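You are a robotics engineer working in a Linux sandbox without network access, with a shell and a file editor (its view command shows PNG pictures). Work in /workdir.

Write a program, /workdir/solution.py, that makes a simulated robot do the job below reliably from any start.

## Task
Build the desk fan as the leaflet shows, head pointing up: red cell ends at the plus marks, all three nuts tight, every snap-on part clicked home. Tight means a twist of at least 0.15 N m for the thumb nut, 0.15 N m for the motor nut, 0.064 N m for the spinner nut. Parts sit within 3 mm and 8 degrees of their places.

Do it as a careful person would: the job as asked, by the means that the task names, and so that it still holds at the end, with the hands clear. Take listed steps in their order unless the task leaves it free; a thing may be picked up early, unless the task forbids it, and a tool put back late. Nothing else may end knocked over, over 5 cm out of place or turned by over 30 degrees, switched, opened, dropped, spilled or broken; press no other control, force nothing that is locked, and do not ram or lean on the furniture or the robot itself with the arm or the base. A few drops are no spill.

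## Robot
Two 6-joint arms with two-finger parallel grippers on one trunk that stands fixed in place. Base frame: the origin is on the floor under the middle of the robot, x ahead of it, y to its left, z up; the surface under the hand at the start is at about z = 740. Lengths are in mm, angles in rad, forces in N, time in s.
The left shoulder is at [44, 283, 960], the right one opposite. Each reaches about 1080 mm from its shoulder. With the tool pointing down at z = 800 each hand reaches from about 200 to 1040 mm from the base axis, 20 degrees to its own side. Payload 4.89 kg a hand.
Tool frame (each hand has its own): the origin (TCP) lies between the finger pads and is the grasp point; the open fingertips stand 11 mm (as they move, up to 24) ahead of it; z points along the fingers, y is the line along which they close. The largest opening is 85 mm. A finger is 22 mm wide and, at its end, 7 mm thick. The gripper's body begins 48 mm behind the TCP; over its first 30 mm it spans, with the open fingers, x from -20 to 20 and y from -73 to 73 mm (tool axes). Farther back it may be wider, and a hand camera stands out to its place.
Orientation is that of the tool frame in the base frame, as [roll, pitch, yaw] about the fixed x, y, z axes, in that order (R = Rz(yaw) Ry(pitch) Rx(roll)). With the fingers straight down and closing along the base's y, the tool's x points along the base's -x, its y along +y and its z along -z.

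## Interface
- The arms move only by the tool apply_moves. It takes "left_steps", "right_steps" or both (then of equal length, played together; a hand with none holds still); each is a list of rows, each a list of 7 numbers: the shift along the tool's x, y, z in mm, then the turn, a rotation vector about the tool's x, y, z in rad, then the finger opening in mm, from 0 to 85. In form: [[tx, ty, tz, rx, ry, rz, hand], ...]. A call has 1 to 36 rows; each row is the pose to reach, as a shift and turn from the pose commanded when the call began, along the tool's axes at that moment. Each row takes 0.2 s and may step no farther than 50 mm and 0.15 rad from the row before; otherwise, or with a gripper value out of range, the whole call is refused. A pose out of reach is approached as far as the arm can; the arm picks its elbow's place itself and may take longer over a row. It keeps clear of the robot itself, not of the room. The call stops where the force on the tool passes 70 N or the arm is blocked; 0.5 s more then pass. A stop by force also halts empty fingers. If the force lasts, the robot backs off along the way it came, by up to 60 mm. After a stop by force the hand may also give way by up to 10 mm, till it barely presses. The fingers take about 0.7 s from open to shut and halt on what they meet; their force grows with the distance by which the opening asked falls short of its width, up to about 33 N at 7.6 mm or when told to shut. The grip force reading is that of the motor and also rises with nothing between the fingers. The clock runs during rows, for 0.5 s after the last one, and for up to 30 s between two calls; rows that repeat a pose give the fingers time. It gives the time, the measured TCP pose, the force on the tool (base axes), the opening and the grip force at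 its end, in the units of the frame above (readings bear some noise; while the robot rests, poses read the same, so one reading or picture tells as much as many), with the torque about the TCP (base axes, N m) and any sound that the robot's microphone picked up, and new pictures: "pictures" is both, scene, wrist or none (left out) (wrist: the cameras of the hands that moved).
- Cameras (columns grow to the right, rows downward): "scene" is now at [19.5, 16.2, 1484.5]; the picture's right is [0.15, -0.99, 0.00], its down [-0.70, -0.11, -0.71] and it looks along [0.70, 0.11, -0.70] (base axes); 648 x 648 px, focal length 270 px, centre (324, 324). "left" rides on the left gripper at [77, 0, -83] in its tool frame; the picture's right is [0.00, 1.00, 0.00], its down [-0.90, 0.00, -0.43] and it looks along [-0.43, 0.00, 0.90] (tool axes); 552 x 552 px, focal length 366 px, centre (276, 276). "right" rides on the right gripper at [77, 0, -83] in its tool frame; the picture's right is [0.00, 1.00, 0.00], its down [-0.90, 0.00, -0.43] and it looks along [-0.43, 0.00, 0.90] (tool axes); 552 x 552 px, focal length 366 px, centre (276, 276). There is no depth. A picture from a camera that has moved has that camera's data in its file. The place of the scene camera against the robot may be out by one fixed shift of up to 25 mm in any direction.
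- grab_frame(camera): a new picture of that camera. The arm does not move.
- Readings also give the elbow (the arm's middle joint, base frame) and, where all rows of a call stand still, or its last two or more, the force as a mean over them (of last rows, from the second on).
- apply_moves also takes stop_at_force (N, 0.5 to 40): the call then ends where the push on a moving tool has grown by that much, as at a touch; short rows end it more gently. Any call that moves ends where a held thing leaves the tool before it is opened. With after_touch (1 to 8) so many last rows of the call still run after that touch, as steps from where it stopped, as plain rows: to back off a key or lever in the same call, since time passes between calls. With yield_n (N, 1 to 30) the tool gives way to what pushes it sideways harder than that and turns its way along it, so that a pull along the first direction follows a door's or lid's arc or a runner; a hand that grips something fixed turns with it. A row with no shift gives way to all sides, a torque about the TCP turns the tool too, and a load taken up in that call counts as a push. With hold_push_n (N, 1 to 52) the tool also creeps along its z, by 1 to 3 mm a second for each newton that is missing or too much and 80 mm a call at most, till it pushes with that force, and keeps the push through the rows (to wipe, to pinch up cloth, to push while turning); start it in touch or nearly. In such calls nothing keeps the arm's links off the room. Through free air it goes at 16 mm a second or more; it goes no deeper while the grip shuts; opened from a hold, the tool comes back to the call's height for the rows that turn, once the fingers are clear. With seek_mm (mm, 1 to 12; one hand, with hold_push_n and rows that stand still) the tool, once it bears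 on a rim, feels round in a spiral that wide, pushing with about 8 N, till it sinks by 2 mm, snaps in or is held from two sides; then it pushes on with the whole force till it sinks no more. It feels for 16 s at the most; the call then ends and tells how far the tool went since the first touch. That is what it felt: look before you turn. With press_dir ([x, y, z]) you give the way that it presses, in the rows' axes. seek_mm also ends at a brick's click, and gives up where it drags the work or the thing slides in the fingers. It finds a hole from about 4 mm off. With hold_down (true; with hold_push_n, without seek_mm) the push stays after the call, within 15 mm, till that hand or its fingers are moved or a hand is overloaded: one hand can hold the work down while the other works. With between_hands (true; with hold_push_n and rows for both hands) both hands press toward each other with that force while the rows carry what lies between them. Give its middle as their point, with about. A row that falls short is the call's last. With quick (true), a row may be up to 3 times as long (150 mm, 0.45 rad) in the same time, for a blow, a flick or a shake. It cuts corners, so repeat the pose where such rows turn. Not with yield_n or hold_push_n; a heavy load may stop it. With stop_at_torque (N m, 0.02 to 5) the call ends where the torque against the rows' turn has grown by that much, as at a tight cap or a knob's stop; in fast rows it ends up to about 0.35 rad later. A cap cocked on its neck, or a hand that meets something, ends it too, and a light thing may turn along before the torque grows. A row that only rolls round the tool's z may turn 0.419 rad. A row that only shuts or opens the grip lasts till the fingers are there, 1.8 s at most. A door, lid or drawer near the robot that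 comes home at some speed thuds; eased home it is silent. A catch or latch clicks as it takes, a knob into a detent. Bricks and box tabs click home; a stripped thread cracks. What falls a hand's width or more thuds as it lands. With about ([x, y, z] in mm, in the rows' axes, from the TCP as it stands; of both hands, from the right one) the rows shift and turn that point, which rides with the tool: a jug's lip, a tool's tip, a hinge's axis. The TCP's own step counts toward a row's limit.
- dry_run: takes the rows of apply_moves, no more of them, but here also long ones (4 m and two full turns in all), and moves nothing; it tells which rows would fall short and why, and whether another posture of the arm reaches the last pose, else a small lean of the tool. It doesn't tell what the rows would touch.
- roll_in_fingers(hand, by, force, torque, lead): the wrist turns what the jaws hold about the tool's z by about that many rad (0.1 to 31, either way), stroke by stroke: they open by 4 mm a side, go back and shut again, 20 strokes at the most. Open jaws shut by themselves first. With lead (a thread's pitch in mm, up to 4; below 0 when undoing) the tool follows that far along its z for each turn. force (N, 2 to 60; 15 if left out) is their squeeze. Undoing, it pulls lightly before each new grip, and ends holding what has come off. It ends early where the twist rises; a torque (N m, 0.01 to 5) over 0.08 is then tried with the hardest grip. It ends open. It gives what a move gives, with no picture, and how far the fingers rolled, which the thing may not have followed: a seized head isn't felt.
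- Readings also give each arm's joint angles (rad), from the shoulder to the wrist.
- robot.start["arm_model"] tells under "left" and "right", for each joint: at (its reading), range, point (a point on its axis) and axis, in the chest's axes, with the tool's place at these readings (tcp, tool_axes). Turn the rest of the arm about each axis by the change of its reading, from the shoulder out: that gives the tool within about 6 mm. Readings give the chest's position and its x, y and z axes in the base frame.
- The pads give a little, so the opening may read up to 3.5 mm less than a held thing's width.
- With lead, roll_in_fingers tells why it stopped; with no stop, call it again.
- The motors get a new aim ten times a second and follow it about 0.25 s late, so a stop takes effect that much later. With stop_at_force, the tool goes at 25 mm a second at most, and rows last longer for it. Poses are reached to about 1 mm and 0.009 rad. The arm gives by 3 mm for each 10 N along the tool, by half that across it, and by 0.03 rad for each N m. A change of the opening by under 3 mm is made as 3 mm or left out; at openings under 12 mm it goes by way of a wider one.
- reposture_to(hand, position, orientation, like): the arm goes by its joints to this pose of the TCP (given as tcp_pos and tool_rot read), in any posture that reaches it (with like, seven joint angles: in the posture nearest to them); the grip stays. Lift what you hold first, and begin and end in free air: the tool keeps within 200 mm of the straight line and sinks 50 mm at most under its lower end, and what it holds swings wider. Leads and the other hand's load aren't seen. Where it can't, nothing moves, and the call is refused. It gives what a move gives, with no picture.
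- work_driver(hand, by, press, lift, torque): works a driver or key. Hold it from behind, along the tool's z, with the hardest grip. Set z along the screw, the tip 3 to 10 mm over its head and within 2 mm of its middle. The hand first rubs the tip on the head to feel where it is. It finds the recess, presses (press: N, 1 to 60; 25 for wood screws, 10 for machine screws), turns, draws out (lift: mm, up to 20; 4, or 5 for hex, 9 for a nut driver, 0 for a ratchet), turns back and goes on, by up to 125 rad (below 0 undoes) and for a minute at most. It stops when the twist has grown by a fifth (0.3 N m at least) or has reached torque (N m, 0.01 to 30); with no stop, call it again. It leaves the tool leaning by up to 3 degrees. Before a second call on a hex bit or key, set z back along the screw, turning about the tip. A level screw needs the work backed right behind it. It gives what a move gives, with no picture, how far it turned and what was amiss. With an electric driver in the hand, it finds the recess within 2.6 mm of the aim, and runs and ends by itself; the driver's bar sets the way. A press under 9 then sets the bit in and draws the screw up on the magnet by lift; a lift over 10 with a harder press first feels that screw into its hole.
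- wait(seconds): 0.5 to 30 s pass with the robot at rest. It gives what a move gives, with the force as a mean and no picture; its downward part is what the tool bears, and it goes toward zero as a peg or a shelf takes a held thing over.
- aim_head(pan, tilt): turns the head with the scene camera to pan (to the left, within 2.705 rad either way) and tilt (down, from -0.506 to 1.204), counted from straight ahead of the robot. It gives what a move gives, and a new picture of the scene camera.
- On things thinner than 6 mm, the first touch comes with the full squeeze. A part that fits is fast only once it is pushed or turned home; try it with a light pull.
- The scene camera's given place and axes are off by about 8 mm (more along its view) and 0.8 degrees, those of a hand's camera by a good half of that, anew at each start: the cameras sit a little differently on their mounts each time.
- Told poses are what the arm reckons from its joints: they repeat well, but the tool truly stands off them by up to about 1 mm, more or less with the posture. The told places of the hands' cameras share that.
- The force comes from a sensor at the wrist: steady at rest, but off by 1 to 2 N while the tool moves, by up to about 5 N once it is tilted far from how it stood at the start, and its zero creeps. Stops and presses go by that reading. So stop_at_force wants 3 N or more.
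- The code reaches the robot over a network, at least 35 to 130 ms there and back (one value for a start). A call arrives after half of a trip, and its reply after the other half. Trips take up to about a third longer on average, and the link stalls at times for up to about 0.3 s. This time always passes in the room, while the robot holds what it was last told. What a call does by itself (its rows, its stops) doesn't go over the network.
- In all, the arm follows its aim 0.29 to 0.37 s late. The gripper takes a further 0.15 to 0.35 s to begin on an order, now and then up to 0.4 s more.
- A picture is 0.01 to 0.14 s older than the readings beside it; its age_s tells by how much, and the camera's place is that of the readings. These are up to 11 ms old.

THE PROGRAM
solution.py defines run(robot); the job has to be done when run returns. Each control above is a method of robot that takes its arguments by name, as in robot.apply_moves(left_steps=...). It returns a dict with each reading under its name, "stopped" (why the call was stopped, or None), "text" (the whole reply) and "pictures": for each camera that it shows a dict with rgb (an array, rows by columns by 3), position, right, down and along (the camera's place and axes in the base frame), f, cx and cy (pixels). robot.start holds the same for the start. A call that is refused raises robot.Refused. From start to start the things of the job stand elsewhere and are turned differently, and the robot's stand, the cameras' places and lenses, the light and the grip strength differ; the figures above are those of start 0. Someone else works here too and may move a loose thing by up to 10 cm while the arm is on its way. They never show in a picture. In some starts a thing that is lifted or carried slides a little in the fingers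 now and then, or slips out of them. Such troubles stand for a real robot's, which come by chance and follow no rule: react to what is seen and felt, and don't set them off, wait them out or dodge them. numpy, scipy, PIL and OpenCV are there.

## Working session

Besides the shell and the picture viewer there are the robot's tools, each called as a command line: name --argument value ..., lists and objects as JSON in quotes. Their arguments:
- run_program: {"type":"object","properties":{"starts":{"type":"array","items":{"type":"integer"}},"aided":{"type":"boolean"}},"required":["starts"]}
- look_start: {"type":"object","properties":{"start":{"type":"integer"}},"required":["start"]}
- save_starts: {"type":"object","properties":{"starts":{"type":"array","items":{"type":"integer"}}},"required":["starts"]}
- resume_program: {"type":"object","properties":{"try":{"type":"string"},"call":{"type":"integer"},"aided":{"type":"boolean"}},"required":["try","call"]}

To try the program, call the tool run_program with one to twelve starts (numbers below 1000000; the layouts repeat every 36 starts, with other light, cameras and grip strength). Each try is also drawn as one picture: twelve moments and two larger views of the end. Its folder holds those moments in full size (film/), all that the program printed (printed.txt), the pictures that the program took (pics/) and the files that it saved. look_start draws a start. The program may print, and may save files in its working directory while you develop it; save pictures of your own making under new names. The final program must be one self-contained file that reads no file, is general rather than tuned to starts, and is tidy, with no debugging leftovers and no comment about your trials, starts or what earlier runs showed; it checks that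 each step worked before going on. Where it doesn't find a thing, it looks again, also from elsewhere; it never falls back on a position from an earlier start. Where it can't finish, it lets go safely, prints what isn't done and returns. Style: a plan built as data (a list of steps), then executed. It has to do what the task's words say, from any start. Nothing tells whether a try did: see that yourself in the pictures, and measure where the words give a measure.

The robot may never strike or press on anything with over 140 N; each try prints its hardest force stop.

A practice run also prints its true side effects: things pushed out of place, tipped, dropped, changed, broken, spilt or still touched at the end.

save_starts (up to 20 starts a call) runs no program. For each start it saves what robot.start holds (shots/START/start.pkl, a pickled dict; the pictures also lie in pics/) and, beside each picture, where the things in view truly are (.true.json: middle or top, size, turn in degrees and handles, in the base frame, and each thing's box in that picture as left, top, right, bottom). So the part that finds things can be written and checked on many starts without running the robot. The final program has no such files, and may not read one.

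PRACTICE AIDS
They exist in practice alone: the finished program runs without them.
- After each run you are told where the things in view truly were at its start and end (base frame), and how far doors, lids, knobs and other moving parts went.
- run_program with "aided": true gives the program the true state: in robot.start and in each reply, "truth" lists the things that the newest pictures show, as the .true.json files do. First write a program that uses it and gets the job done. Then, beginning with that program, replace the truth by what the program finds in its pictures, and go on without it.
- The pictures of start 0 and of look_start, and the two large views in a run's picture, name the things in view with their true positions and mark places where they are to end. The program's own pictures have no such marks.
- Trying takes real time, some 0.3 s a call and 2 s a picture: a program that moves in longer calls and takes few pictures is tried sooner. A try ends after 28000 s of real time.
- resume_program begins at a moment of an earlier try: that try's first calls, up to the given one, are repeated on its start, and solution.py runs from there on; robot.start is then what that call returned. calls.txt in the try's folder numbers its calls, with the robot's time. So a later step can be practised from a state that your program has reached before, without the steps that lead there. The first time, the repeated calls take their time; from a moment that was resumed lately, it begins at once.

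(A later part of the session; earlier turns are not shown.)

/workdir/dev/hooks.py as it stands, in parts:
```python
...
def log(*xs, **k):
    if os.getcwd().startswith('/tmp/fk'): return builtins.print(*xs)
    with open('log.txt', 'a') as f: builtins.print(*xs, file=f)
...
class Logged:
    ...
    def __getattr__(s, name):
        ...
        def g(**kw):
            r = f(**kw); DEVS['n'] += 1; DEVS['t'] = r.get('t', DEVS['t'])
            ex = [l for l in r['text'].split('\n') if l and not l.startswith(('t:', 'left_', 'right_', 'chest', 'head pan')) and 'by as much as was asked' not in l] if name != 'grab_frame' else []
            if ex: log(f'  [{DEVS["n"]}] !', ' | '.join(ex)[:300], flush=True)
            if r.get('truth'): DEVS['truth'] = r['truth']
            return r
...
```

run_program --starts '[0,1,2,4]' --aided true

```text
start 0: the program ran to its end; ended at 959 s after 451 calls; force stops 0; side effects: none; picture: runs/012_start0/film.png
truly, at the start (base frame, mm): round fan base middle [743.0, 121.0, 772.0], turned -91.0 degrees; steel ballast middle [926.0, 307.0, 750.0], turned 124.0 degrees; long cell middle [657.0, 509.0, 757.0], turned 2.0 degrees; long cell middle [652.0, 613.0, 749.0], turned -40.0 degrees; fan yoke middle [808.0, 351.0, 781.0], turned -79.0 degrees; motor guard middle [677.0, -65.0, 769.0], turned -89.0 degrees; large motor middle [869.0, 60.0, 774.0], turned 137.0 degrees; large rotor middle [854.0, 553.0, 751.0], turned -25.0 degrees; domed guard middle [877.0, -301.0, 759.0], turned 43.0 degrees; speed board middle [986.0, 386.0, 755.0], turned -32.0 degrees; base deck middle [674.0, 321.0, 750.0], turned -86.0 degrees; speed knob middle [894.0, 241.0, 747.0], turned 141.0 degrees; thumb nut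 middle [581.0, 141.0, 748.0], turned -31.0 degrees; pivot cap middle [932.0, 183.0, 748.0], turned -165.0 degrees; pivot cap middle [881.0, 146.0, 748.0], turned 66.0 degrees; motor nut middle [910.0, -67.0, 749.0], turned -150.0 degrees
truly, at the end (base frame, mm): round fan base middle [744.0, 121.0, 772.0], turned -91.0 degrees; fan yoke middle [851.0, 349.0, 781.0], turned 11.0 degrees; motor guard middle [677.0, -65.0, 769.0], turned -89.0 degrees; large motor middle [869.0, 60.0, 774.0], turned 137.0 degrees; large rotor middle [854.0, 553.0, 751.0], turned -25.0 degrees; domed guard middle [877.0, -301.0, 759.0], turned 43.0 degrees; base deck middle [744.0, 121.0, 776.0], turned -91.0 degrees; speed knob middle [701.0, 122.0, 781.0], turned -91.0 degrees; thumb nut middle [581.0, 141.0, 748.0], turned -31.0 degrees; pivot cap middle [932.0, 183.0, 748.0], turned -165.0 degrees; pivot cap middle [881.0, 146.0, 748.0], turned 66.0 degrees; motor nut middle [610.0, 270.0, 749.0], turned -150.0 degrees; hub plug middle [934.0, 65.0, 748.0], turned 12.0 degrees; cell holder middle [659.0, 475.0, 750.0], turned -88.0 degrees
The yoke has slid in the fingers.
The yoke does not go in.
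The yoke does not go in.
The yoke does not go in.
yoke: the yoke does not go in.
The yoke does not go in.
The yoke does not go in.
The yoke does not go in.
yoke: the yoke does not go in.
The yoke does not go in.
The yoke does not go in.
The yoke does not go in.
yoke: the yoke does not go in.
The yoke does not go in.
The yoke does not go in.
The yoke does not go in.
yoke: the yoke does not go in.
The yoke does not go in.
The yoke does not go in.
The yoke has slid in the fingers.
The yoke does not go in.
yoke: the yoke does not go in.
Not done: yoke, thumb nut, motor guard, first pivot cap, second pivot cap, pivot caps pushed home, motor, motor nut, rotor, spinner nut, domed guard, first push pin, second push pin, push pins pushed home, hub plug.

start 1: the program ran to its end; ended at 908 s after 440 calls; force stops 0; side effects: none; picture: runs/012_start1/film.png
truly, at the start (base frame, mm): round fan base middle [639.0, 186.0, 772.0], turned -85.0 degrees; steel ballast middle [501.0, 255.0, 750.0], turned 112.0 degrees; long cell middle [593.0, 697.0, 749.0], turned 115.0 degrees; long cell middle [552.0, 613.0, 749.0], turned 0.0 degrees; fan yoke middle [738.0, 446.0, 781.0], turned 50.0 degrees; motor guard middle [575.0, -11.0, 769.0], turned -96.0 degrees; large motor middle [648.0, -167.0, 774.0], turned 69.0 degrees; large rotor middle [855.0, 638.0, 751.0], turned -83.0 degrees; domed guard middle [822.0, -160.0, 759.0], turned 7.0 degrees; speed board middle [816.0, 311.0, 755.0], turned 60.0 degrees; base deck middle [536.0, 380.0, 750.0], turned -87.0 degrees; thumb nut middle [507.0, 155.0, 748.0], turned 57.0 degrees; pivot cap middle [811.0, 195.0, 748.0], turned -97.0 degrees; pivot cap middle [786.0, 147.0, 748.0], turned -121.0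 degrees; motor nut middle [722.0, -21.0, 749.0], turned -91.0 degrees; spinner nut middle [574.0, -215.0, 748.0], turned 88.0 degrees
truly, at the end (base frame, mm): round fan base middle [640.0, 184.0, 772.0], turned -86.0 degrees; fan yoke middle [840.0, 420.0, 781.0], turned 5.0 degrees; motor guard middle [575.0, -11.0, 769.0], turned -96.0 degrees; large motor middle [648.0, -167.0, 774.0], turned 69.0 degrees; large rotor middle [855.0, 638.0, 751.0], turned -83.0 degrees; domed guard middle [822.0, -160.0, 759.0], turned 7.0 degrees; base deck middle [640.0, 184.0, 776.0], turned -86.0 degrees; speed knob middle [597.0, 181.0, 781.0], turned -86.0 degrees; thumb nut middle [507.0, 155.0, 748.0], turned 57.0 degrees; pivot cap middle [811.0, 195.0, 748.0], turned -97.0 degrees; pivot cap middle [786.0, 147.0, 748.0], turned -121.0 degrees; motor nut middle [722.0, -21.0, 749.0], turned -91.0 degrees; spinner nut middle [574.0, -215.0, 748.0], turned 88.0 degrees; hub plug middle [797.0, 57.0, 748.0], turned -45.0 degrees; cell holder middle [542.0, 530.0, 750.0], turned -87.0 degrees
The cell has slid in the fingers.
The speed knob does not go in.
The yoke does not go in.
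The yoke does not go in.
The yoke does not go in.
yoke: the yoke does not go in.
The yoke has slid in the fingers.
The yoke has slid in the fingers.
The yoke does not go in.
The yoke does not go in.
The yoke does not go in.
yoke: the yoke does not go in.
The yoke does not go in.
The yoke does not go in.
The yoke does not go in.
yoke: the yoke does not go in.
The yoke does not go in.
The yoke does not go in.
The yoke does not go in.
yoke: the yoke does not go in.
The yoke does not go in.
The yoke does not go in.
The yoke does not go in.
yoke: the yoke does not go in.
Not done: yoke, thumb nut, motor guard, first pivot cap, second pivot cap, pivot caps pushed home, motor, motor nut, rotor, spinner nut, domed guard, first push pin, second push pin, push pins pushed home, hub plug.

start 2: the program ran to its end; ended at 940 s after 458 calls; force stops 0; side effects: none; picture: runs/012_start2/film.png
truly, at the start (base frame, mm): round fan base middle [708.0, -30.0, 772.0], turned -91.0 degrees; steel ballast middle [810.0, 146.0, 750.0], turned -106.0 degrees; long cell middle [599.0, 456.0, 749.0], turned -178.0 degrees; long cell middle [737.0, 435.0, 749.0], turned 25.0 degrees; fan yoke middle [748.0, 209.0, 781.0], turned -85.0 degrees; motor guard middle [673.0, -222.0, 769.0], turned -88.0 degrees; large motor middle [807.0, -183.0, 774.0], turned -143.0 degrees; large rotor middle [919.0, 409.0, 751.0], turned 86.0 degrees; domed guard middle [803.0, -501.0, 759.0], turned 69.0 degrees; speed board middle [883.0, -34.0, 755.0], turned -41.0 degrees; base deck middle [631.0, 169.0, 750.0], turned 87.0 degrees; speed knob middle [877.0, 247.0, 747.0], turned 19.0 degrees; thumb nut middle [583.0, 51.0, 748.0], turned -45.0 degrees; pivot cap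 middle [901.0, 144.0, 748.0], turned 23.0 degrees; pivot cap middle [930.0, 84.0, 748.0], turned -25.0 degrees; motor nut middle [888.0, -267.0, 749.0], turned -156.0 degrees
truly, at the end (base frame, mm): round fan base middle [709.0, -29.0, 772.0], turned -92.0 degrees; fan yoke middle [809.0, 250.0, 781.0], turned 4.0 degrees; motor guard middle [673.0, -222.0, 769.0], turned -88.0 degrees; large motor middle [807.0, -183.0, 774.0], turned -143.0 degrees; large rotor middle [919.0, 409.0, 751.0], turned 86.0 degrees; domed guard middle [803.0, -501.0, 759.0], turned 69.0 degrees; base deck middle [709.0, -29.0, 776.0], turned -92.0 degrees; speed knob middle [666.0, -27.0, 781.0], turned -92.0 degrees; thumb nut middle [583.0, 51.0, 748.0], turned -45.0 degrees; pivot cap middle [901.0, 144.0, 748.0], turned 23.0 degrees; pivot cap middle [930.0, 84.0, 748.0], turned -25.0 degrees; motor nut middle [888.0, -267.0, 749.0], turned -156.0 degrees; spinner nut middle [649.0, -407.0, 748.0], turned -49.0 degrees; hub plug middle [877.0, -100.0, 748.0], turned -144.0 degrees; cell holder middle [651.0, 323.0, 750.0], turned -86.0 degrees
The speed board does not go in.
The yoke does not go in.
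The yoke does not go in.
The yoke has slid in the fingers.
The yoke does not go in.
yoke: the yoke does not go in.
The yoke does not go in.
The yoke does not go in.
The yoke does not go in.
yoke: the yoke does not go in.
The yoke does not go in.
The yoke does not go in.
The yoke does not go in.
yoke: the yoke does not go in.
The yoke does not go in.
The yoke does not go in.
The yoke does not go in.
yoke: the yoke does not go in.
The yoke does not go in.
The yoke does not go in.
The yoke does not go in.
yoke: the yoke does not go in.
Not done: yoke, thumb nut, motor guard, first pivot cap, second pivot cap, pivot caps pushed home, motor, motor nut, rotor, spinner nut, domed guard, first push pin, second push pin, push pins pushed home, hub plug.

start 4: the program ran to its end; ended at 759 s after 395 calls; force stops 0; side effects: none; picture: runs/012_start4/film.png
truly, at the start (base frame, mm): round fan base middle [591.0, 130.0, 772.0], turned -93.0 degrees; steel ballast middle [474.0, 156.0, 750.0], turned 11.0 degrees; long cell middle [452.0, 423.0, 749.0], turned 139.0 degrees; long cell middle [597.0, 578.0, 749.0], turned 99.0 degrees; fan yoke middle [756.0, 434.0, 781.0], turned 179.0 degrees; motor guard middle [570.0, -73.0, 769.0], turned -89.0 degrees; large motor middle [732.0, 155.0, 774.0], turned -16.0 degrees; large rotor middle [806.0, 569.0, 751.0], turned 106.0 degrees; domed guard middle [689.0, -241.0, 759.0], turned -94.0 degrees; speed board middle [616.0, 503.0, 755.0], turned -94.0 degrees; base deck middle [547.0, 299.0, 750.0], turned -89.0 degrees; speed knob middle [786.0, 191.0, 747.0], turned -102.0 degrees; thumb nut middle [472.0, 96.0, 748.0], turned -33.0 degrees; pivot cap middle [802.0, -9.0, 748.0], turned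 -46.0 degrees; pivot cap middle [752.0, 91.0, 748.0], turned 66.0 degrees; motor nut middle [730.0, -39.0, 749.0], turned -94.0 degrees
truly, at the end (base frame, mm): round fan base middle [594.0, 128.0, 772.0], turned -93.0 degrees; fan yoke middle [842.0, 384.0, 781.0], turned -159.0 degrees; motor guard middle [570.0, -73.0, 769.0], turned -89.0 degrees; large motor middle [732.0, 155.0, 774.0], turned -16.0 degrees; large rotor middle [806.0, 569.0, 751.0], turned 106.0 degrees; domed guard middle [689.0, -241.0, 759.0], turned -94.0 degrees; base deck middle [594.0, 128.0, 776.0], turned -92.0 degrees; speed knob middle [551.0, 131.0, 781.0], turned -93.0 degrees; thumb nut middle [472.0, 96.0, 748.0], turned -33.0 degrees; pivot cap middle [802.0, -9.0, 748.0], turned -46.0 degrees; pivot cap middle [752.0, 91.0, 748.0], turned 66.0 degrees; motor nut middle [730.0, -39.0, 749.0], turned -94.0 degrees; spinner nut middle [517.0, -290.0, 748.0], turned 93.0 degrees; hub plug middle [695.0, 276.0, 748.0], turned -139.0 degrees; cell holder middle [542.0, 480.0, 750.0], turned -87.0 degrees
The speed board has slid in the fingers.
The speed board does not go in.
The yoke does not go in.
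The yoke does not go in.
The yoke does not go in.
yoke: the yoke does not go in.
While freeing the hands: the yoke met something on its way down.
yoke: the yoke is not to be seen.
While freeing the hands: the yoke met something on its way down.
yoke: the yoke is not to be seen.
While freeing the hands: the yoke met something on its way down.
yoke: the yoke is not to be seen.
While freeing the hands: the yoke met something on its way down.
yoke: the yoke is not to be seen.
While freeing the hands: the yoke met something on its way down.
Not done: yoke, thumb nut, motor guard, first pivot cap, second pivot cap, pivot caps pushed home, motor, motor nut, rotor, spinner nut, domed guard, first push pin, second push pin, push pins pushed home, hub plug.
```

```bash
cd /workdir && sed -n '1,105p' runs/012_start0/log.txt | cut -c1-210
```

```text
== parts found @0 t=0 cpu=0 mem=88 01:11
  [3] ! right joints allow a turn about the tool's z of: [3.665, -2.443]
  [4] ! left joints allow a turn about the tool's z of: [3.316, -2.618]
  [6] ! left joints allow a turn about the tool's z of: [3.142, -2.793]
  [8] ! left joints allow a turn about the tool's z of: [3.142, -2.793]
  [10] ! left joints allow a turn about the tool's z of: [2.793, -3.142]
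  [12] ! left joints allow a turn about the tool's z of: [2.793, -3.142]
  [14] ! left joints allow a turn about the tool's z of: [2.793, -3.142]
  [16] ! left joints allow a turn about the tool's z of: [2.269, -3.665]
  [18] ! left joints allow a turn about the tool's z of: [2.443, -3.491]
  [20] ! left joints allow a turn about the tool's z of: [2.618, -3.491]
  [22] ! left joints allow a turn about the tool's z of: [2.443, -3.665]
  [23] ! right joints allow a turn about the tool's z of: [2.618, -3.316]
  [25] ! right joints allow a turn about the tool's z of: [2.793, -3.316]
  [27] ! right joints allow a turn about the tool's z of: [2.793, -3.142]
  [29] ! right joints allow a turn about the tool's z of: [3.142, -2.967]
  [31] ! right joints allow a turn about the tool's z of: [3.142, -2.793]
  [33] ! right joints allow a turn about the tool's z of: [3.142, -2.793]
  [34] missing []
== right camera trued up @34 t=43 cpu=17 mem=282 01:12
  [35] ! right joints allow a turn about the tool's z of: [4.363, -1.571]
  [37] ! right joints allow a turn about the tool's z of: [2.967, -3.142]
  [39] ! right joints allow a turn about the tool's z of: [2.967, -2.967]
  [41] ! right joints allow a turn about the tool's z of: [3.142, -2.967]
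  [43] ! right joints allow a turn about the tool's z of: [1.571, -4.363]
  [44] camera right motor guard(677.3,-65.0,739.3 y90.5 t0.0) [-0.29 -0.27  0.22] r[0.1 0.1 0.1] s0.91/1397 [ 1.1  1.7 -0.9] [ 3.49 -0.38  1.94] was [ 1.2   1.25 -0.95] [ 1.75 -0.96  3.18]
== left camera trued up @44 t=75 cpu=18 mem=282 01:13
  [45] ! right joints allow a turn about the tool's z of: [3.665, -2.443]
  [46] ! left joints allow a turn about the tool's z of: [4.363, -1.571]
  [48] ! left joints allow a turn about the tool's z of: [2.967, -3.142]
  [50] ! left joints allow a turn about the tool's z of: [2.967, -2.967]
  [52] ! left joints allow a turn about the tool's z of: [3.142, -2.967]
  [54] ! left joints allow a turn about the tool's z of: [1.571, -4.363]
  [55] camera left base(744.4,122.2,739.8 y-90.8 t0.0) [-1.24 -0.23  0.45] r[-0.1  0.1  0. ] s0.84/2145 [-1.25 -0.47 10.28] [ 0.44 -1.68  4.45] was [-1.05  0.09 10.76] [-0.38 -1.15  3.47]
== ballast @55 t=98 cpu=20 mem=282 01:13
  [56] ! left joints allow a turn about the tool's z of: [1.571, -4.363]
  [58] ! left joints allow a turn about the tool's z of: [2.967, -2.967]
  [60] ! left joints allow a turn about the tool's z of: [4.363, -1.571]
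  [61] fan base(743.2,122.0,740.2 y-90.8 t0.0) [-0.13 -0.07 -0.1 ] r[0. 0. 0.] s0.88/1297
  [61] take left ballast(926.2,308.6,739.7 y-0.0 t0.0) cost 4.8 taking 1.0 lean 0 w 32
  [62] ! left joints allow a turn about the tool's z of: [4.189, -1.745]
  [64] ! left joints allow a turn about the tool's z of: [1.745, -4.189]
  [65] stock yoke(808.6,352.4,739.4 y101.0 t0.0) [-1.17 -0.71  0.6 ] r[ 0.1 -0.  -0.1] s0.79/146 0.79
  [65] stock ballast(926.2,308.6,739.7 y-0.0 t0.0) [-0.79 -0.73  0.14] r[ 0. -0.  0.] s0.79/239 0.77
  [66] ! left joints allow a turn about the tool's z of: [2.967, -2.967]
  [67] ! left joints allow a turn about the tool's z of: [2.967, -2.967]
  [68] ! left joints allow a turn about the tool's z of: [2.967, -2.967]
  [69] ! left joints allow a turn about the tool's z of: [2.967, -2.967]
  [70] ! left joints allow a turn about the tool's z of: [2.967, -2.967]
  [70] gripped 31.30 off [ 0.27  0.   -0.34] open 1.01 F[ 0.5 -0.7  1.1] T[0.12 0.09 0.01]
  [71] ! left joints allow a turn about the tool's z of: [2.967, -2.967]
  [72] load ballast [-0.22 -0.12  0.08] r[-0.  -0.2 -0. ] s0.87/86 | wide [-0.51 -0.12  0.34] r[-0.  -0.5  0. ] s0.87/86 w 31.30
  [73] ! left joints allow a turn about the tool's z of: [3.142, -2.793]
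  [74] ! left joints allow a turn about the tool's z of: [3.142, -2.793]
  [75] load ballast [-0.07 -0.04  0.06] r[0.  0.2 0. ] s0.75/86 | wide [-0.02 -0.04  0.02] r[0.  0.3 0. ] s0.78/86 w 31.30
  [75] seat base(743.0,121.9,740.1 y-90.7 t0.0) [0.28 0.1  0.01] r[ 0.  0. -0.] s0.79/313
  [76] ! left joints allow a turn about the tool's z of: [3.142, -2.793]
  [77] ! left joints allow a turn about the tool's z of: [3.142, -2.793]
  [77] touch [ 0.   -0.11 -0.3 ] F[ 0.5 -0.6  1.4] T[0.07 0.08 0.  ]
  [78] ! left joints allow a turn about the tool's z of: [3.142, -2.793]
  [79] ! left joints allow a turn about the tool's z of: [3.142, -2.793]
  [80] ! left joints allow a turn about the tool's z of: [4.363, -1.571]
  [82] ! left joints allow a turn about the tool's z of: [2.967, -2.967]
  [84] ! left joints allow a turn about the tool's z of: [1.571, -4.363]
  [85] fan base(743.3,122.0,740.1 y-90.8 t0.0) [-0.15  0.02  0.05] r[-0.  0. -0.] s0.86/1250
  [85] check ballast (-0.2,-0.1,-0.6 y90.4 t0.4) 0.79 330 0.76
== first cell @85 t=159 cpu=23 mem=282 01:14
  [85] fan base(743.2,122.1,740.2 y-90.8 t0.0) [-0. -0.  0.] r[-0.  0.  0.] s0.86/1251
  [85] take left cell(651.6,613.7,739.9 y-40.3 t0.0) cost 13.2 taking 1.0 lean 0 w 18.2
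  [86] ! left joints allow a turn about the tool's z of: [1.745, -4.189]
  [88] ! left joints allow a turn about the tool's z of: [4.189, -1.745]
  [89] stock cell holder(658.4,475.3,739.6 y-88.4 t0.1) [-0.56  0.02 -0.05] r[-0.  -0.   0.2] s0.69/145 0.69
  [89] stock cell(656.1,509.3,748.3 y2.1 t0.0) [ 0.99 -0.41 -0.6 ] r[-0.  0.  0.] s0.88/100 0.66
  [89] stock cell(651.6,613.7,739.9 y-40.3 t0.0) [-0.74 -0.89 -0.83] r[0.  0.  0.3] s0.78/164 0.63
  [89] stock push pin(656.4,556.6,740.0 y-0.0 t0.0) [-0.62 -0.91 -1.16] r[0. 0. 0.] s0.92/99 0.92
  [90] ! left joints allow a turn about the tool's z of: [1.745, -4.189]
  [91] ! left joints allow a turn about the tool's z of: [1.745, -4.189]
  [92] ! left joints allow a turn about the tool's z of: [1.745, -4.189]
  [93] ! left joints allow a turn about the tool's z of: [1.745, -4.189]
  [94] ! left joints allow a turn about the tool's z of: [1.745, -4.189]
  [94] gripped 18.00 off [-0.78 -0.   -0.12] open 0.98 F[-0.6 -0.9  0.7] T[ 0.13 -0.03 -0.01]
  [95] ! left joints allow a turn about the tool's z of: [1.745, -4.189]
  [96] load cell [-0.26  0.06 -0.33] r[ 0.  -0.2 -0.1] s0.82/56 | wide [ 1.43  0.07 -1.79] r[ 0.   0.7 -0. ] s0.91/54 w 18.00
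  [97] ! left joints allow a turn about the tool's z of: [3.316, -2.793]
  [98] ! left joints allow a turn about the tool's z of: [3.316, -2.793]
  [99] load cell [-0.31 -0.06  0.07] r[-0.  -0.2  0.1] s0.84/55 | wide [-1.55 -0.    1.16] r[ 0.  -1.   0.2] s0.86/56 w 18.00
  [99] seat base(743.2,122.1,740.2 y-90.8 t0.0) [ 0.07  0.13 -0.12] r[-0.  0. -0.] s0.84/191
  [100] ! left joints allow a turn about the tool's z of: [3.316, -2.793]
  [101] ! left joints allow a turn about the tool's z of: [3.316, -2.793]
  [101] touch [ 0.38 -0.58  0.92] F[0.6 0.4 0.9] T[-0.03  0.02  0.02]
  [102] ! left joints allow a turn about the tool's z of: [3.316, -2.793]
  [103] ! left joints allow a turn about the tool's z of: [3.316, -2.793]
  [104] ! left joints allow a turn about the tool's z of: [4.363, -1.571]
  [106] ! left joints allow a turn about the tool's z of: [2.967, -2.967]
  [108] ! left joints allow a turn about the tool's z of: [1.571, -4.363]
  [109] fan base(743.2,122.2,740.1 y-90.8 t0.0) [-0.81 -0.79  0.1 ] r[ 0.   0.  -0.2] s0.83/1148
  [109] check cell (-0.6,-0.0,0.6 y-0.1 t1.7) 0.79 229 0.55
== second cell @109 t=214 cpu=25 mem=282 01:15
  [109] fan base(742.4,121.4,740.2 y-91.0 t0.0) [-0.01 -0.    0.01] r[ 0.  0. -0.] s0.82/1154
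  [109] take left cell(657.1,508.9,747.7 y2.1 t0.0) cost 14.5 taking 2.3 lean 0 w 18.2
  [110] ! left joints allow a turn about the tool's z of: [1.745, -4.189]
  [112] ! left joints allow a turn about the tool's z of: [4.189, -1.745]
  [113] stock cell holder(657.8,475.3,739.5 y-88.2 t0.1) [ 0.75  0.11 -0.31] r[ 0.  -0.1  0.1] s0.73/328 0.72
  [113] stock cell(657.1,508.9,747.7 y2.1 t0.0) [-0.04  0.28  0.44] r[-0.  0.  0.] s0.87/152 0.62
  [113] stock push pin(655.8,555.7,738.9 y-0.0 t0.0) [-0.1   0.23  0.6 ] r[ 0. -0.  0.] s0.91/101 0.91
```

```bash
cd /workdir && sed -i "s/and 'by as much as was asked' not in l/and 'by as much as was asked' not in l and 'joints allow' not in l/" dev/hooks.py && cat > dev/lg.sh <<'EOF'
#!/bin/bash
# lg.sh RUN START from-pattern [lines]
grep -v "! [a-z]* joints allow[^|]*$" /workdir/runs/$1_start$2/log.txt | sed 's/[a-z]* joints allow[^]]*\]//; s/  */ /g; s/\[ /[/g' | grep -v " stock " | awk -v p="$3" 'f||$0~p{f=1;print}' | head -${4:-40} | cut -c1-${5:-190}
EOF
chmod +x dev/lg.sh; dev/lg.sh 012 0 "== speed board" 75
```

```text
== speed board @133 t=264 cpu=27 mem=282 01:16
 [133] fan base(743.0,122.4,740.1 y-90.5 t0.0) [-0. -0. -0.] r[0. 0. -0.1] s0.78/1075
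 [133] take left speed board(986.1,387.8,739.7 y-31.4 t0.0) cost 4.5 taking 2.7 lean 10 w 6
 [142] gripped 5.60 off [-0.1 0. 0.61] open 1.82 F[-1. -1. 0.1] T[0.13 -0.08 -0.02]
 [144] load speed board [0.21 0.08 0.23] r[0. 0.5 0. ] s0.82/39 | wide [1.4 -0.23 0.43] r[0.1 3.7 -0.3] s0.76/40 w 5.60
 [147] load speed board [-0.05 -0.26 0.01] r[0.1 0.1 -0.3] s0.83/39 | wide [-0.11 -0.25 0.17] r[0. 0.2 -0.3] s0.83/39 w 5.60
 [147] seat base(743.0,122.4,740.1 y-90.6 t0.0) [0.29 0.14 -0.08] r[0. 0. -0.1] s0.76/171
 [149] touch [0.44 -0.23 0.23] F[0.6 -0.7 1.4] T[0.09 0.12 0. ]
 [150] press 12 [0.74 -0.23 0.03] F[-3.7 0. 11.5] T[0.13 0.27 -0.04]
 [151] ! | heard: snap
 [151] press 20 [0.24 -0.13 -0.97] F[-7.8 3.4 18.3] T[0.14 0.18 0.03]
 [160] fan base(743.2,122.5,740.0 y-90.6 t0.0) [-0.04 -0.49 0.14] r[-0. 0. 0.4] s0.79/1077
 [160] check speed board (-0.4,0.2,-0.2 y0.1 t0.5) 0.77 329 0.66
== deck @160 t=322 cpu=28 mem=282 01:17
 [160] fan base(743.2,122.0,740.2 y-90.3 t0.0) [-0.01 0.01 0.01] r[-0. 0.1 -0.2] s0.79/1074
 [160] take left deck(674.0,321.9,739.3 y-86.1 t0.1) cost 2.3 taking 0.9 lean 0 w 43.8
 [169] gripped 42.30 off [-0.4 -0. -0.29] open 0.95 F[-0.3 -0.5 0.7] T[0.03 0.02 -0.02]
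 [171] load deck [0.51 -0.14 0.38] r[-0.2 0.2 -0. ] s0.65/167 | wide [0.77 -0.15 0.3 ] r[-0.1 0.1 0.1] s0.68/167 w 42.30
 [174] load deck [-0.42 -0.01 0.12] r[-0.1 -0.1 0.3] s0.75/166 | wide [-0.51 0.01 0.22] r[-0.2 -0.1 0.3] s0.73/166 w 42.30
 [174] seat base(743.2,122.0,740.2 y-90.4 t0.0) [-0.05 -0.11 -0.01] r[0. -0. -0.] s0.89/7
 [176] touch [0.13 0.15 1.22] F[0.3 -0.1 0.9] T[0. 0.09 0.01]
 [177] press 12 [0.53 -0.15 1.12] F[-1.9 0.2 10.7] T[0.1 0.21 0.01]
 [178] press 20 [0.63 -0.15 0.82] F[-4.6 -0.9 20.2] T[0.07 0.16 0.01]
 [179] ! | heard: snap
 [179] press 27 [-0.07 -0.15 -0.18] F[-6.3 -0.1 26.2] T[0.06 0.14 0.04]
 [188] fan base(743.2,122.0,740.2 y-90.4 t0.0) [0.51 0.29 -1.4 ] r[-0. -0.1 -6.5] s0.55/212
 [188] check deck (0.1,-0.2,1.4 y3.1 t0.1) 0.69 570 0.51
== speed knob @188 t=380 cpu=30 mem=282 01:18
 [188] fan deck(743.5,122.3,765.8 y-93.9 t0.1) [0.02 0.01 0.01] r[-0. 0. 3.4] s0.75/564
 [188] take left speed knob(894.6,242.4,740.4 y140.9 t0.0) cost 4.1 taking 1.7 lean 0 w 24
 [198] gripped 23.60 off [-0.05 0. 1.04] open 2.00 F[0.3 0.6 0.8] T[-0.09 0.07 0. ]
 [200] load speed knob [0.5 0.18 -0.1 ] r[0.1 -0.4 0.3] s0.95/79 | wide [0.65 0.19 -0.37] r[0. -0.6 0.2] s0.96/79 w 23.60
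 [203] load speed knob [0.42 -0.03 0.38] r[-0. 0.6 -0.2] s0.93/79 | wide [0.2 -0.04 0.7 ] r[-0. 0.7 -0.2] s0.95/79 w 23.60
 [203] seat deck(743.5,122.3,765.8 y-90.5 t0.0) [-0.9 0.19 0.05] r[-0. -0. 0.1] s0.79/89
 [205] touch [1.01 0.58 4.26] F[0.6 -1.2 0. ] T[0.17 -0.02 0. ]
 [206] pushed [0.61 0.38 1.16] F[1.7 0.1 4.8] T[0.06 -0.02 0. ]
 [207] press 12 [0.71 0.08 1.06] F[-0.3 0.8 13. ] T[0.05 -0.01 0. ]
 [208] ! | heard: snap
 [208] press 20 [1.01 0.08 0.26] F[-2.2 1. 19.5] T[0.16 -0.01 0.03]
 [217] fan deck(742.6,122.5,765.9 y-90.4 t0.0) [0.79 -0.25 -0.01] r[0. 0. 1.7] s0.76/515
 [217] check speed knob (-1.4,-0.0,0.3 y-1.9 t0.4) 0.82 328 0.77
== far parts fetched @217 t=444 cpu=32 mem=282 01:20
 [217] take right motor nut(911.6,-66.3,739.3 y0.0 t0.0) cost 3.2 taking 1.9 lean 10 w 49
 [227] gripped 47.90 off [-0.33 -0. 0.27] open 1.07 F[-0.4 -0.2 0.6] T[0.04 -0.05 0.01]
 [229] load motor nut [0.42 0.07 0.73] r[-0.1 -0. 0. ] s0.80/90 | wide [-0.14 0.01 1.39] r[-0. -0.4 -0. ] s0.81/93 w 47.90
 [232] load motor nut [-0.37 -0.13 0.06] r[0.1 -0.2 0. ] s0.79/90 | wide [-0.45 -0.13 0.14] r[0.1 -0.3 0. ] s0.79/90 w 47.90
 [235] set down motor nut(610.3,269.8,739.7 y0.0 t0.2)
== yoke @235 t=496 cpu=39 mem=282 01:21
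 [235] fan deck(743.4,122.2,765.9 y-88.7 t0.0) [-0.06 0.02 0.16] r[0. 0. -12.3] s0.75/523
 [235] take left yoke(807.2,351.8,740.5 y101.3 t0.1) cost 4.1 taking 1.0 lean 0 w 29.6
 [245] gripped 29.90 off [-0.31 -0. 0.6 ] open 1.00 F[-0.5 -0.2 0.7] T[0.1 0.03 0.02]
 [247] load yoke [0.08 -0.16 -0.34] r[-0.1 0.5 -0.3] s0.72/60 | wide [0.7 -0.28 -1.63] r[0.1 0.1 -0.1] s0.93/60 w 29.90
>> The yoke has slid in the fingers.
 [250] load yoke [-0.43 -0.07 -0.14] r[0. -0.5 -0. ] s0.94/60 | wide [-0.4 -0.08 -0.32] r[0. -0.9 -0. ] s0.94/58 w 29.90
 [250] seat deck(743.3,122.3,766.0 y-101.1 t0.0) [-0.11 0.21 0.04] r[-0. 0. 0.] s1.00/59
 [252] touch [0.15 0.52 5. ] F[-0.9 -0.2 1.2] T[0.06 -0.13 -0.01]
 [253] pushed [0.25 0.62 4.8 ] F[-1.5 0. 4.2] T[0.14 -0.11 0.02]
>> The yoke does not go in.
 [257] load yoke [-0.13 0.15 -0.18] r[0. -0.5 0. ] s0.93/60 | wide [-0.08 0.15 -0.34] r[0. -0.8 0. ] s0.93/59 w 29.90
 [257] seat deck(743.3,122.3,766.0 y-101.1 t0.0) [0.12 0.49 0.14] r[-0. 0. 0.] s1.00/60
 [259] touch [0.35 0.02 5.2 ] F[-0.7 -0.6 1.5] T[0.15 -0.09 -0.01]
 [260] pushed [0.45 -0.08 5. ] F[-1.2 -0.3 4. ] T[0.16 -0.13 0.02]
>> The yoke does not go in.
 [264] load yoke [-0.54 0.17 0.01] r[0. -0.5 -0. ] s0.93/60 | wide [-0.55 0.17 0.01] r[0.1 -0.6 -0. ] s0.95/60 w 29.90
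 [264] seat deck(743.3,122.3,766.0 y-101.1 t0.0) [0.06 0.1 -0.07] r[-0. 0. 0.] s1.00/60
 [266] touch [0.75 -0.18 4.8 ] F[-1.3 -0.2 1.3] T[0.07 -0.11 0.01]
 [267] pushed [0.65 -0.08 5. ] F[-1.9 0. 4.8] T[0.24 -0.13 0.04]
>> The yoke does not go in.
>> yoke: the yoke does not go in.
 [271] load yoke [0.27 0.01 -0.2 ] r[0. -0.4 0. ] s1.00/60 | wide [0.35 0.01 -0.35] r[0. -0.6 0. ] s0.97/60 w 29.90
 [274] set down yoke(849.5,349.5,740.6 y-169.1 t0.3)
== yoke @274 t=585 cpu=40 mem=282 01:23
 [280] fan deck(743.3,122.3,766.0 y-101.1 t0.0) [-0.18 -0.09 -0.32] r[-0. -0. 15.7] s0.70/538
 [280] take left yoke(849.5,349.5,740.0 y-169.1 t0.0) cost 4.1 taking 0.9 lean 0 w 29.6
 [289] gripped 29.90 off [-0.34 -0. 0.45] open 0.95 F[-0.9 -0.9 1.1] T[0.14 -0.16 0. ]
```

```bash
cd /workdir && dev/lg.sh 012 1 "== first cell" 60 | grep -v "fan \|gripped"; echo; dev/lg.sh 012 2 "== speed board" 22| grep -v "gripped"; echo; dev/lg.sh 012 4 "== speed board" 24| grep -v "gripped"; echo;  dev/lg.sh 012 4 "yoke: the yoke does" 8
```

```text
== first cell @86 t=158 cpu=21 mem=287 01:14
 [86] take left cell(592.5,697.0,739.9 y114.9 t0.0) cost 13.2 taking 1.0 lean 0 w 18.2
 [97] load cell [-0.11 0.01 -0.1 ] r[0. -0.1 0.3] s0.64/61 | wide [-0.25 0.06 0.52] r[0. -2.2 0.3] s0.81/60 w 18.40
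>> The cell has slid in the fingers.
 [100] load cell [0.53 0.02 0.23] r[0. 0.7 0.2] s0.87/61 | wide [0.56 0.02 0.24] r[0. 0.8 0.2] s0.87/61 w 18.40
 [100] seat base(638.7,186.1,739.9 y-84.9 t0.0) [0.14 0.05 0.04] r[0. 0. -0.1] s0.82/250
 [102] touch [0.23 0.1 0.34] F[-0.1 -0.2 1.1] T[0.02 -0.05 0. ]
 [110] check cell (-0.1,0.4,-0.4 y1.6 t0.4) 0.86 215 0.63
== second cell @110 t=209 cpu=23 mem=287 01:15
 [110] take left cell(551.5,613.4,739.6 y-0.3 t0.1) cost 13.8 taking 1.6 lean 0 w 18.2
 [121] load cell [-0.84 -0.17 -0.16] r[-0. -1. 0.4] s0.79/51 | wide [-1.92 -0.2 0.85] r[-0. -2.3 0.5] s0.92/52 w 18.40
 [124] load cell [-0.16 0.19 0.06] r[0. -0.5 -0.3] s0.85/50 | wide [-1.85 0.21 1.38] r[0. -0.1 -0.4] s0.90/49 w 18.10
 [124] seat base(639.4,184.0,740.1 y-85.3 t0.0) [0.45 0.01 -0.02] r[0. 0. -0.] s0.82/157
 [126] touch [0.09 -0.36 1.66] F[0.1 -0.7 -0.3] T[0.01 -0.05 0.02]
 [134] check cell (-0.3,0.3,-0.0 y0.4 t0.2) 0.87 233 0.64
== speed board @134 t=261 cpu=25 mem=287 01:16
 [134] take left speed board(815.3,310.8,739.7 y60.0 t0.0) cost 2.9 taking 1.5 lean 0 w 6
 [145] load speed board [0.44 -0.16 -0.07] r[0.1 0.9 0.2] s0.84/37 | wide [0.53 -0.18 0.29] r[0. 2.6 0.1] s0.97/37 w 6.10
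 [148] load speed board [-0.31 0.27 0.04] r[-0.1 -0.1 -0.1] s0.95/32 | wide [-0.38 0.3 0.14] r[0. -0.2 -0.1] s0.92/34 w 6.10
 [148] seat base(639.4,184.2,739.9 y-85.5 t0.0) [0.18 -0.12 -0.03] r[0. -0. -0.1] s0.81/154
 [150] touch [0.32 -0.13 0.83] F[-0.1 -0.6 1.1] T[0.08 0. 0.01]
 [151] press 12 [0.42 0.07 0.53] F[-2.1 -1.9 11.8] T[0.05 0.07 0.01]
 [152] ! | heard: snap
 [152] press 20 [0.22 -0.13 -0.57] F[-4.2 1.2 20.1] T[0.08 0.18 -0.06]
 [161] check speed board (0.3,0.0,-0.3 y0.6 t0.4) 0.79 329 0.68
== deck @161 t=318 cpu=26 mem=287 01:17
 [161] take left deck(536.1,379.7,739.8 y-87.6 t0.2) cost 2.3 taking 0.9 lean 0 w 43.8
 [172] load deck [0.16 -0.05 -0.07] r[-0.2 0.4 0.2] s0.82/157 | wide [-0.94 -0.06 0.5 ] r[-0.2 -1.1 0.2] s0.84/157 w 44.10
 [175] load deck [-0.43 0.05 -0. ] r[-0. 0. -0.1] s0.81/157 | wide [-0.44 0.05 0.01] r[-0. 0. -0.1] s0.82/157 w 44.10
 [175] seat base(639.4,184.3,740.1 y-85.7 t0.0) [0.04 0.14 -0.02] r[0. -0. 0.] s0.85/26
 [177] touch [0.04 -0.57 1.54] F[-0.1 -1. 1. ] T[0.16 0.04 0.01]
 [178] press 12 [0.24 -0.57 1.34] F[-3.3 0.4 11.9] T[0.13 0.1 0.01]
 [179] press 20 [0.44 -0.57 1.24] F[-5.4 0.6 19. ] T[0.19 0.12 0. ]
 [180] ! | heard: snap
 [180] press 27 [-0.06 -0.47 0.04] F[-10. 0.6 26.5] T[0.27 0.19 0.04]
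 [189] check deck (0.0,-0.1,1.0 y5.5 t0.1) 0.81 563 0.60
== speed knob @189 t=376 cpu=28 mem=287 01:18
 [189] take left speed knob(840.5,534.5,740.3 y81.7 t0.0) cost 4.2 taking 1.1 lean 0 w 24
 [200] load speed knob [-0.11 0.08 0.15] r[0.1 0.4 -0.3] s0.96/78 | wide [-0.23 0.07 0.37] r[0.1 0.5 -0.4] s0.97/78 w 23.60
 [204] load speed knob [-0.04 -0.18 -0.03] r[-0. 0. 0.1] s0.94/79 | wide [0.46 -0.18 -0.86] r[-0. -0. 0.2] s0.95/78 w 23.60
 [204] seat deck(639.8,184.2,765.6 y-85.7 t0.0) [0.21 0.23 0.37] r[0. -0. 0.] s0.91/149
 [206] touch [0.45 0.27 6.95] F[0. -0.6 0.7] T[0.03 0.04 0.02]
 [207] pushed [0.35 -0.03 6.65] F[-1. -0.6 5.5] T[0.09 0.12 0.02]
>> The speed knob does not go in.
 [211] load speed knob [0.16 -0.32 0.02] r[-0. -0.1 0.1] s0.91/81 | wide [-0.09 -0.33 0.36] r[-0. -0.3 0. ] s0.92/81 w 23.60
 [211] seat deck(640.0,184.4,766.0 y-85.7 t0.0) [0.22 0.02 -0.03] r[0. -0. 0.] s0.89/146

== speed board @135 t=264 cpu=25 mem=284 01:16
 [142] fan base(708.2,-29.6,740.2 y-89.7 t0.0) [-0.35 0.43 -0.22] r[0. -0. -2.8] s0.50/1088
 [142] take right speed board(882.3,-33.9,739.2 y-41.7 t0.0) cost 3.2 taking 1.8 lean 10 w 6
 [153] load speed board [0.7 0.13 0.18] r[-0.1 0.5 1.1] s0.73/38 | wide [0.83 0.07 1.03] r[-0.1 2.7 0.1] s0.87/39 w 6.10
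 [156] load speed board [-0.05 0.12 0.09] r[0.2 -0.4 -1.4] s0.70/41 | wide [-0.53 0.22 0.85] r[0.2 0. -1.3] s0.72/41 w 6.10
 [156] seat base(707.8,-29.2,740.0 y-92.5 t0.0) [0.21 -0.04 -0.1 ] r[0. 0. 0.1] s0.61/168
 [158] touch [0.11 0.18 3.42] F[-0.7 0.1 0.3] T[-0.03 -0.07 0.01]
 [159] pushed [0.61 0.48 3.32] F[-1.8 0. 6.3] T[-0.1 -0.06 0. ]
>> The speed board does not go in.
 [163] load speed board [0.27 0.12 0.25] r[0.1 -0.2 -1.3] s0.71/41 | wide [-0.17 0.15 1.01] r[0.1 0.4 -1.4] s0.79/41 w 6.10
 [163] seat base(708.0,-29.2,739.9 y-92.4 t0.0) [-0.09 -0.11 -0.04] r[0. 0. 0.] s0.66/173
 [165] touch [0.4 -0.78 1.06] F[-0.8 0.7 1.2] T[-0.12 -0.04 0. ]
 [166] press 12 [0.4 -0.68 0.76] F[-3.7 -1.4 12.8] T[-0.11 0.01 0.02]
 [167] ! | heard: snap
 [167] press 20 [0.1 -0.68 -0.54] F[-8. -2.4 19.2] T[-0.2 0.1 -0.01]
 [176] fan base(707.9,-29.3,739.9 y-92.4 t0.0) [0.23 0.35 0.08] r[0. 0. 1.6] s0.49/1094
 [176] check speed board (-0.6,-0.3,-0.4 y-1.6 t1.0) 0.68 323 0.59
== deck @176 t=346 cpu=27 mem=284 01:18
 [176] fan base(708.2,-29.0,739.9 y-90.8 t0.0) [0. -0.04 0.05] r[0. 0. -1.2] s0.50/1095
 [176] take right deck(630.3,169.5,739.8 y87.1 t0.1) cost 2.4 taking 1.1 lean 0 w 43.8

== speed board @133 t=268 cpu=27 mem=288 01:16
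 [133] fan base(592.7,129.5,740.2 y-92.6 t0.0) [-0.01 -0.03 -0.02] r[-0. -0. 1.1] s0.58/1087
 [133] take left speed board(616.3,503.8,739.7 y-94.8 t0.1) cost 2.3 taking 0.9 lean 0 w 6
 [144] load speed board [0.75 -0.09 0.31] r[-0. 0.3 -0. ] s0.83/35 | wide [0.59 -0.1 1.44] r[-0.1 2. 0.2] s0.86/37 w 6.10
 [147] load speed board [-0.05 0.11 -0.06] r[0.1 -0.1 -0.5] s0.53/34 | wide [1.03 -0.06 -2.06] r[0.1 -1.3 -1. ] s0.79/35 w 6.10
>> The speed board has slid in the fingers.
 [147] seat base(592.7,129.5,740.2 y-91.5 t0.0) [-0.01 0.05 -0.1 ] r[0. -0. 0.1] s0.66/150
 [149] touch [-0.49 -0.42 5.52] F[-0.2 -0.1 0.2] T[-0.02 -0.07 0.02]
 [150] pushed [-0.29 -0.32 5.22] F[-2.3 1.6 7.3] T[-0.14 -0.08 -0.01]
>> The speed board does not go in.
 [154] load speed board [-0.22 0. -0.14] r[0. 0. -0.1] s0.63/35 | wide [0.58 0.23 -1.69] r[-0.1 -1. -0.2] s0.67/36 w 6.10
 [154] seat base(592.7,129.5,740.1 y-91.4 t0.0) [-0.17 -0.11 -0.01] r[0. -0. 0.1] s0.62/154
 [156] touch [-0.42 0.83 3.83] F[-0.1 -0.4 -0.3] T[0.02 -0.03 0.01]
 [157] pushed [-0.22 0.73 2.53] F[-2. 0.4 7.3] T[0.02 -0.03 0. ]
 [158] press 12 [-0.12 0.73 2.43] F[-3.1 0.7 12.1] T[0.06 0.03 0. ]
 [159] ! | heard: snap
 [159] press 20 [-0.52 0.63 1.43] F[-8.7 4.5 20.4] T[0.06 0.08 0.02]
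 [168] fan base(592.5,129.4,740.1 y-91.4 t0.0) [1.09 -0.6 -0. ] r[-0. -0. -0.4] s0.55/1090
 [168] check speed board (-1.0,0.5,-0.2 y-0.1 t1.1) 0.71 328 0.61
== deck @168 t=340 cpu=28 mem=288 01:17
 [168] fan base(593.6,128.8,740.1 y-91.7 t0.0) [-0.01 -0.02 0.03] r[-0. -0. 0.7] s0.57/1090
 [168] take left deck(546.3,299.2,739.8 y-88.2 t0.1) cost 2.3 taking 0.9 lean 0 w 43.8

>> yoke: the yoke does not go in.
>> While freeing the hands: the yoke met something on its way down.
== yoke @258 t=537 cpu=39 mem=288 01:22
>> yoke: the yoke is not to be seen.
>> While freeing the hands: the yoke met something on its way down.
== yoke @292 t=591 cpu=41 mem=288 01:23
>> yoke: the yoke is not to be seen.
>> While freeing the hands: the yoke met something on its way down.
```

```bash
cd /workdir && for s in 0 1 2 4; do grep " stock " runs/012_start$s/log.txt | awk '{print $NF, $0}' | sort -n | head -5 | cut -c1-150; grep -h "camera" runs/012_start$s/log.txt | grep -v == | sed 's/  */ /g' | cut -c1-220; done
```

```text
0.58   [192] stock pivot cap(933.4,183.9,739.8 y15.6 t0.0) [-1.49 -0.3   0.61] r[ 0.  -0.1 -0.2] s0.92/120 0.58
0.62   [113] stock cell(657.1,508.9,747.7 y2.1 t0.0) [-0.04  0.28  0.44] r[-0.  0.  0.] s0.87/152 0.62
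0.63   [89] stock cell(651.6,613.7,739.9 y-40.3 t0.0) [-0.74 -0.89 -0.83] r[0.  0.  0.3] s0.78/164 0.63
0.66   [89] stock cell(656.1,509.3,748.3 y2.1 t0.0) [ 0.99 -0.41 -0.6 ] r[-0.  0.  0.] s0.88/100 0.66
0.69   [89] stock cell holder(658.4,475.3,739.6 y-88.4 t0.1) [-0.56  0.02 -0.05] r[-0.  -0.   0.2] s0.69/145 0.69
 [44] camera right motor guard(677.3,-65.0,739.3 y90.5 t0.0) [-0.29 -0.27 0.22] r[0.1 0.1 0.1] s0.91/1397 [ 1.1 1.7 -0.9] [ 3.49 -0.38 1.94] was [ 1.2 1.25 -0.95] [ 1.75 -0.96 3.18]
 [55] camera left base(744.4,122.2,739.8 y-90.8 t0.0) [-1.24 -0.23 0.45] r[-0.1 0.1 0. ] s0.84/2145 [-1.25 -0.47 10.28] [ 0.44 -1.68 4.45] was [-1.05 0.09 10.76] [-0.38 -1.15 3.47]
0.67   [90] stock cell(592.5,697.0,739.9 y114.9 t0.0) [ 0.06  0.19 -0.32] r[-0. -0. -0.] s0.84/164 0.67
0.68   [90] stock cell(551.1,613.0,739.5 y0.2 t0.0) [0.4  0.39 0.15] r[ 0.   0.  -0.5] s0.89/155 0.68
0.71   [114] stock cell(551.5,613.4,739.6 y-0.3 t0.1) [ 0.12 -0.03 -0.15] r[ 0.   0.  -0.1] s0.93/150 0.71
0.78   [165] stock deck(536.1,379.7,739.8 y-87.6 t0.2) [-0.08 -0.23 -0.13] r[0.  0.  0.2] s0.83/417 0.78
0.79   [138] stock speed board(815.3,310.8,739.7 y60.0 t0.0) [ 0.25  0.41 -0.12] r[0.  0.  0.1] s0.87/216 0.79
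 [44] camera right motor guard(574.1,-11.5,739.1 y84.1 t0.1) [0.24 0.91 0.49] r[ 0.1 -0.1 0.1] s0.78/1358 [ 3.21 1.05 17.08] [10.06 -0.61 3.53] was [ 3.7 1.4 17.25] [11.29 -7.01 2.23]
 [55] camera left base(638.8,185.8,740.0 y-85.1 t0.1) [0.27 0.36 0.08] r[0. 0. 0.1] s0.86/2159 [ 1.96 1.46 -4.06] [ 8.56 -2.09 -0.54] was [ 1.84 1.01 -4.08] [ 7.54 -2.71 -1.13]
0.47   [335] stock push pin(690.6,318.2,747.5 y-0.0 t0.0) [ 0.08  0.03 -0.02] r[ 0. -0.  0.] s0.47/103 0.47
0.51   [291] stock push pin(690.9,318.5,748.0 y-0.0 t0.0) [-0.27 -0.31 -0.47] r[ 0.  0. -0.] s0.51/104 0.51
0.52   [379] stock push pin(690.7,318.2,747.5 y-0.0 t0.0) [ 0.3  -0.14 -0.07] r[ 0.  0. -0.] s0.52/104 0.52
0.52   [423] stock push pin(691.0,318.1,747.4 y-0.0 t0.0) [0.06 0.11 0.29] r[-0.  0. -0.] s0.52/103 0.52
0.55   [89] stock cell(736.9,435.9,739.6 y24.3 t0.0) [ 0.71 -0.3   0.53] r[ 0.  -0.   0.3] s0.74/152 0.55
 [44] camera right base(706.9,-29.6,740.2 y-90.5 t0.0) [ 0.76 0.79 -0.24] r[ 0.2 -0.1 -0.2] s0.71/2154 [-1.21 -1.84 1.09] [ 7.82 5.28 11.1 ] was [-0.87 -1.88 0.63] [10.82 1.88 9.57]
 [55] camera left base(707.6,-28.8,740.0 y-90.7 t0.0) [ 0.46 -0.47 0.17] r[ 0.2 -0.2 -0.1] s0.73/2154 [ 0.42 -2.8 3.74] [-5.78 3.85 0.11] was [ 0.6 -2.59 3.6 ] [-3.6 2.96 -3.01]
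0.52   [89] stock cell(596.8,578.6,739.2 y98.2 t0.0) [ 0.34 -0.05  0.37] r[-0.  -0.   0.6] s0.70/164 0.52
0.54   [89] stock cell holder(541.8,480.7,739.7 y-87.2 t0.1) [ 0.17  0.36 -0.17] r[0.  0.1 0.5] s0.55/228 0.54
0.57   [113] stock cell(452.2,424.2,739.8 y139.7 t0.0) [ 0.23 -0.23 -0.35] r[-0.  -0.  -0.6] s0.72/163 0.57
0.58   [113] stock cell holder(542.0,481.1,739.5 y-86.7 t0.1) [-0.14 -1.02 -0.37] r[-0.  -0.1 -0.4] s0.59/284 0.58
0.61   [137] stock cell holder(541.9,480.1,739.2 y-87.1 t0.1) [ 0.01  0.46 -0.16] r[0.  0.1 0.5] s0.62/365 0.61
 [44] camera right base(591.3,130.1,740.1 y-93.5 t0.0) [-0.17 -0.76 0.21] r[-0.2 0. 0.1] s0.81/2170 [-1.96 4. -1.59] [-5.95 -1.86 6.21] was [-2.11 4.35 -1.4 ] [-4.84 1.35 5.92]
 [55] camera left base(591.1,129.3,740.4 y-93.4 t0.0) [ 0.68 0.41 -0.24] r[-0. -0.1 0.1] s0.74/2161 [ 0.76 -2.4 2.15] [-2.4 -5.11 -6.46] was [ 1.14 -2.02 2.25] [-0.41 -6.6 -4.49]
```

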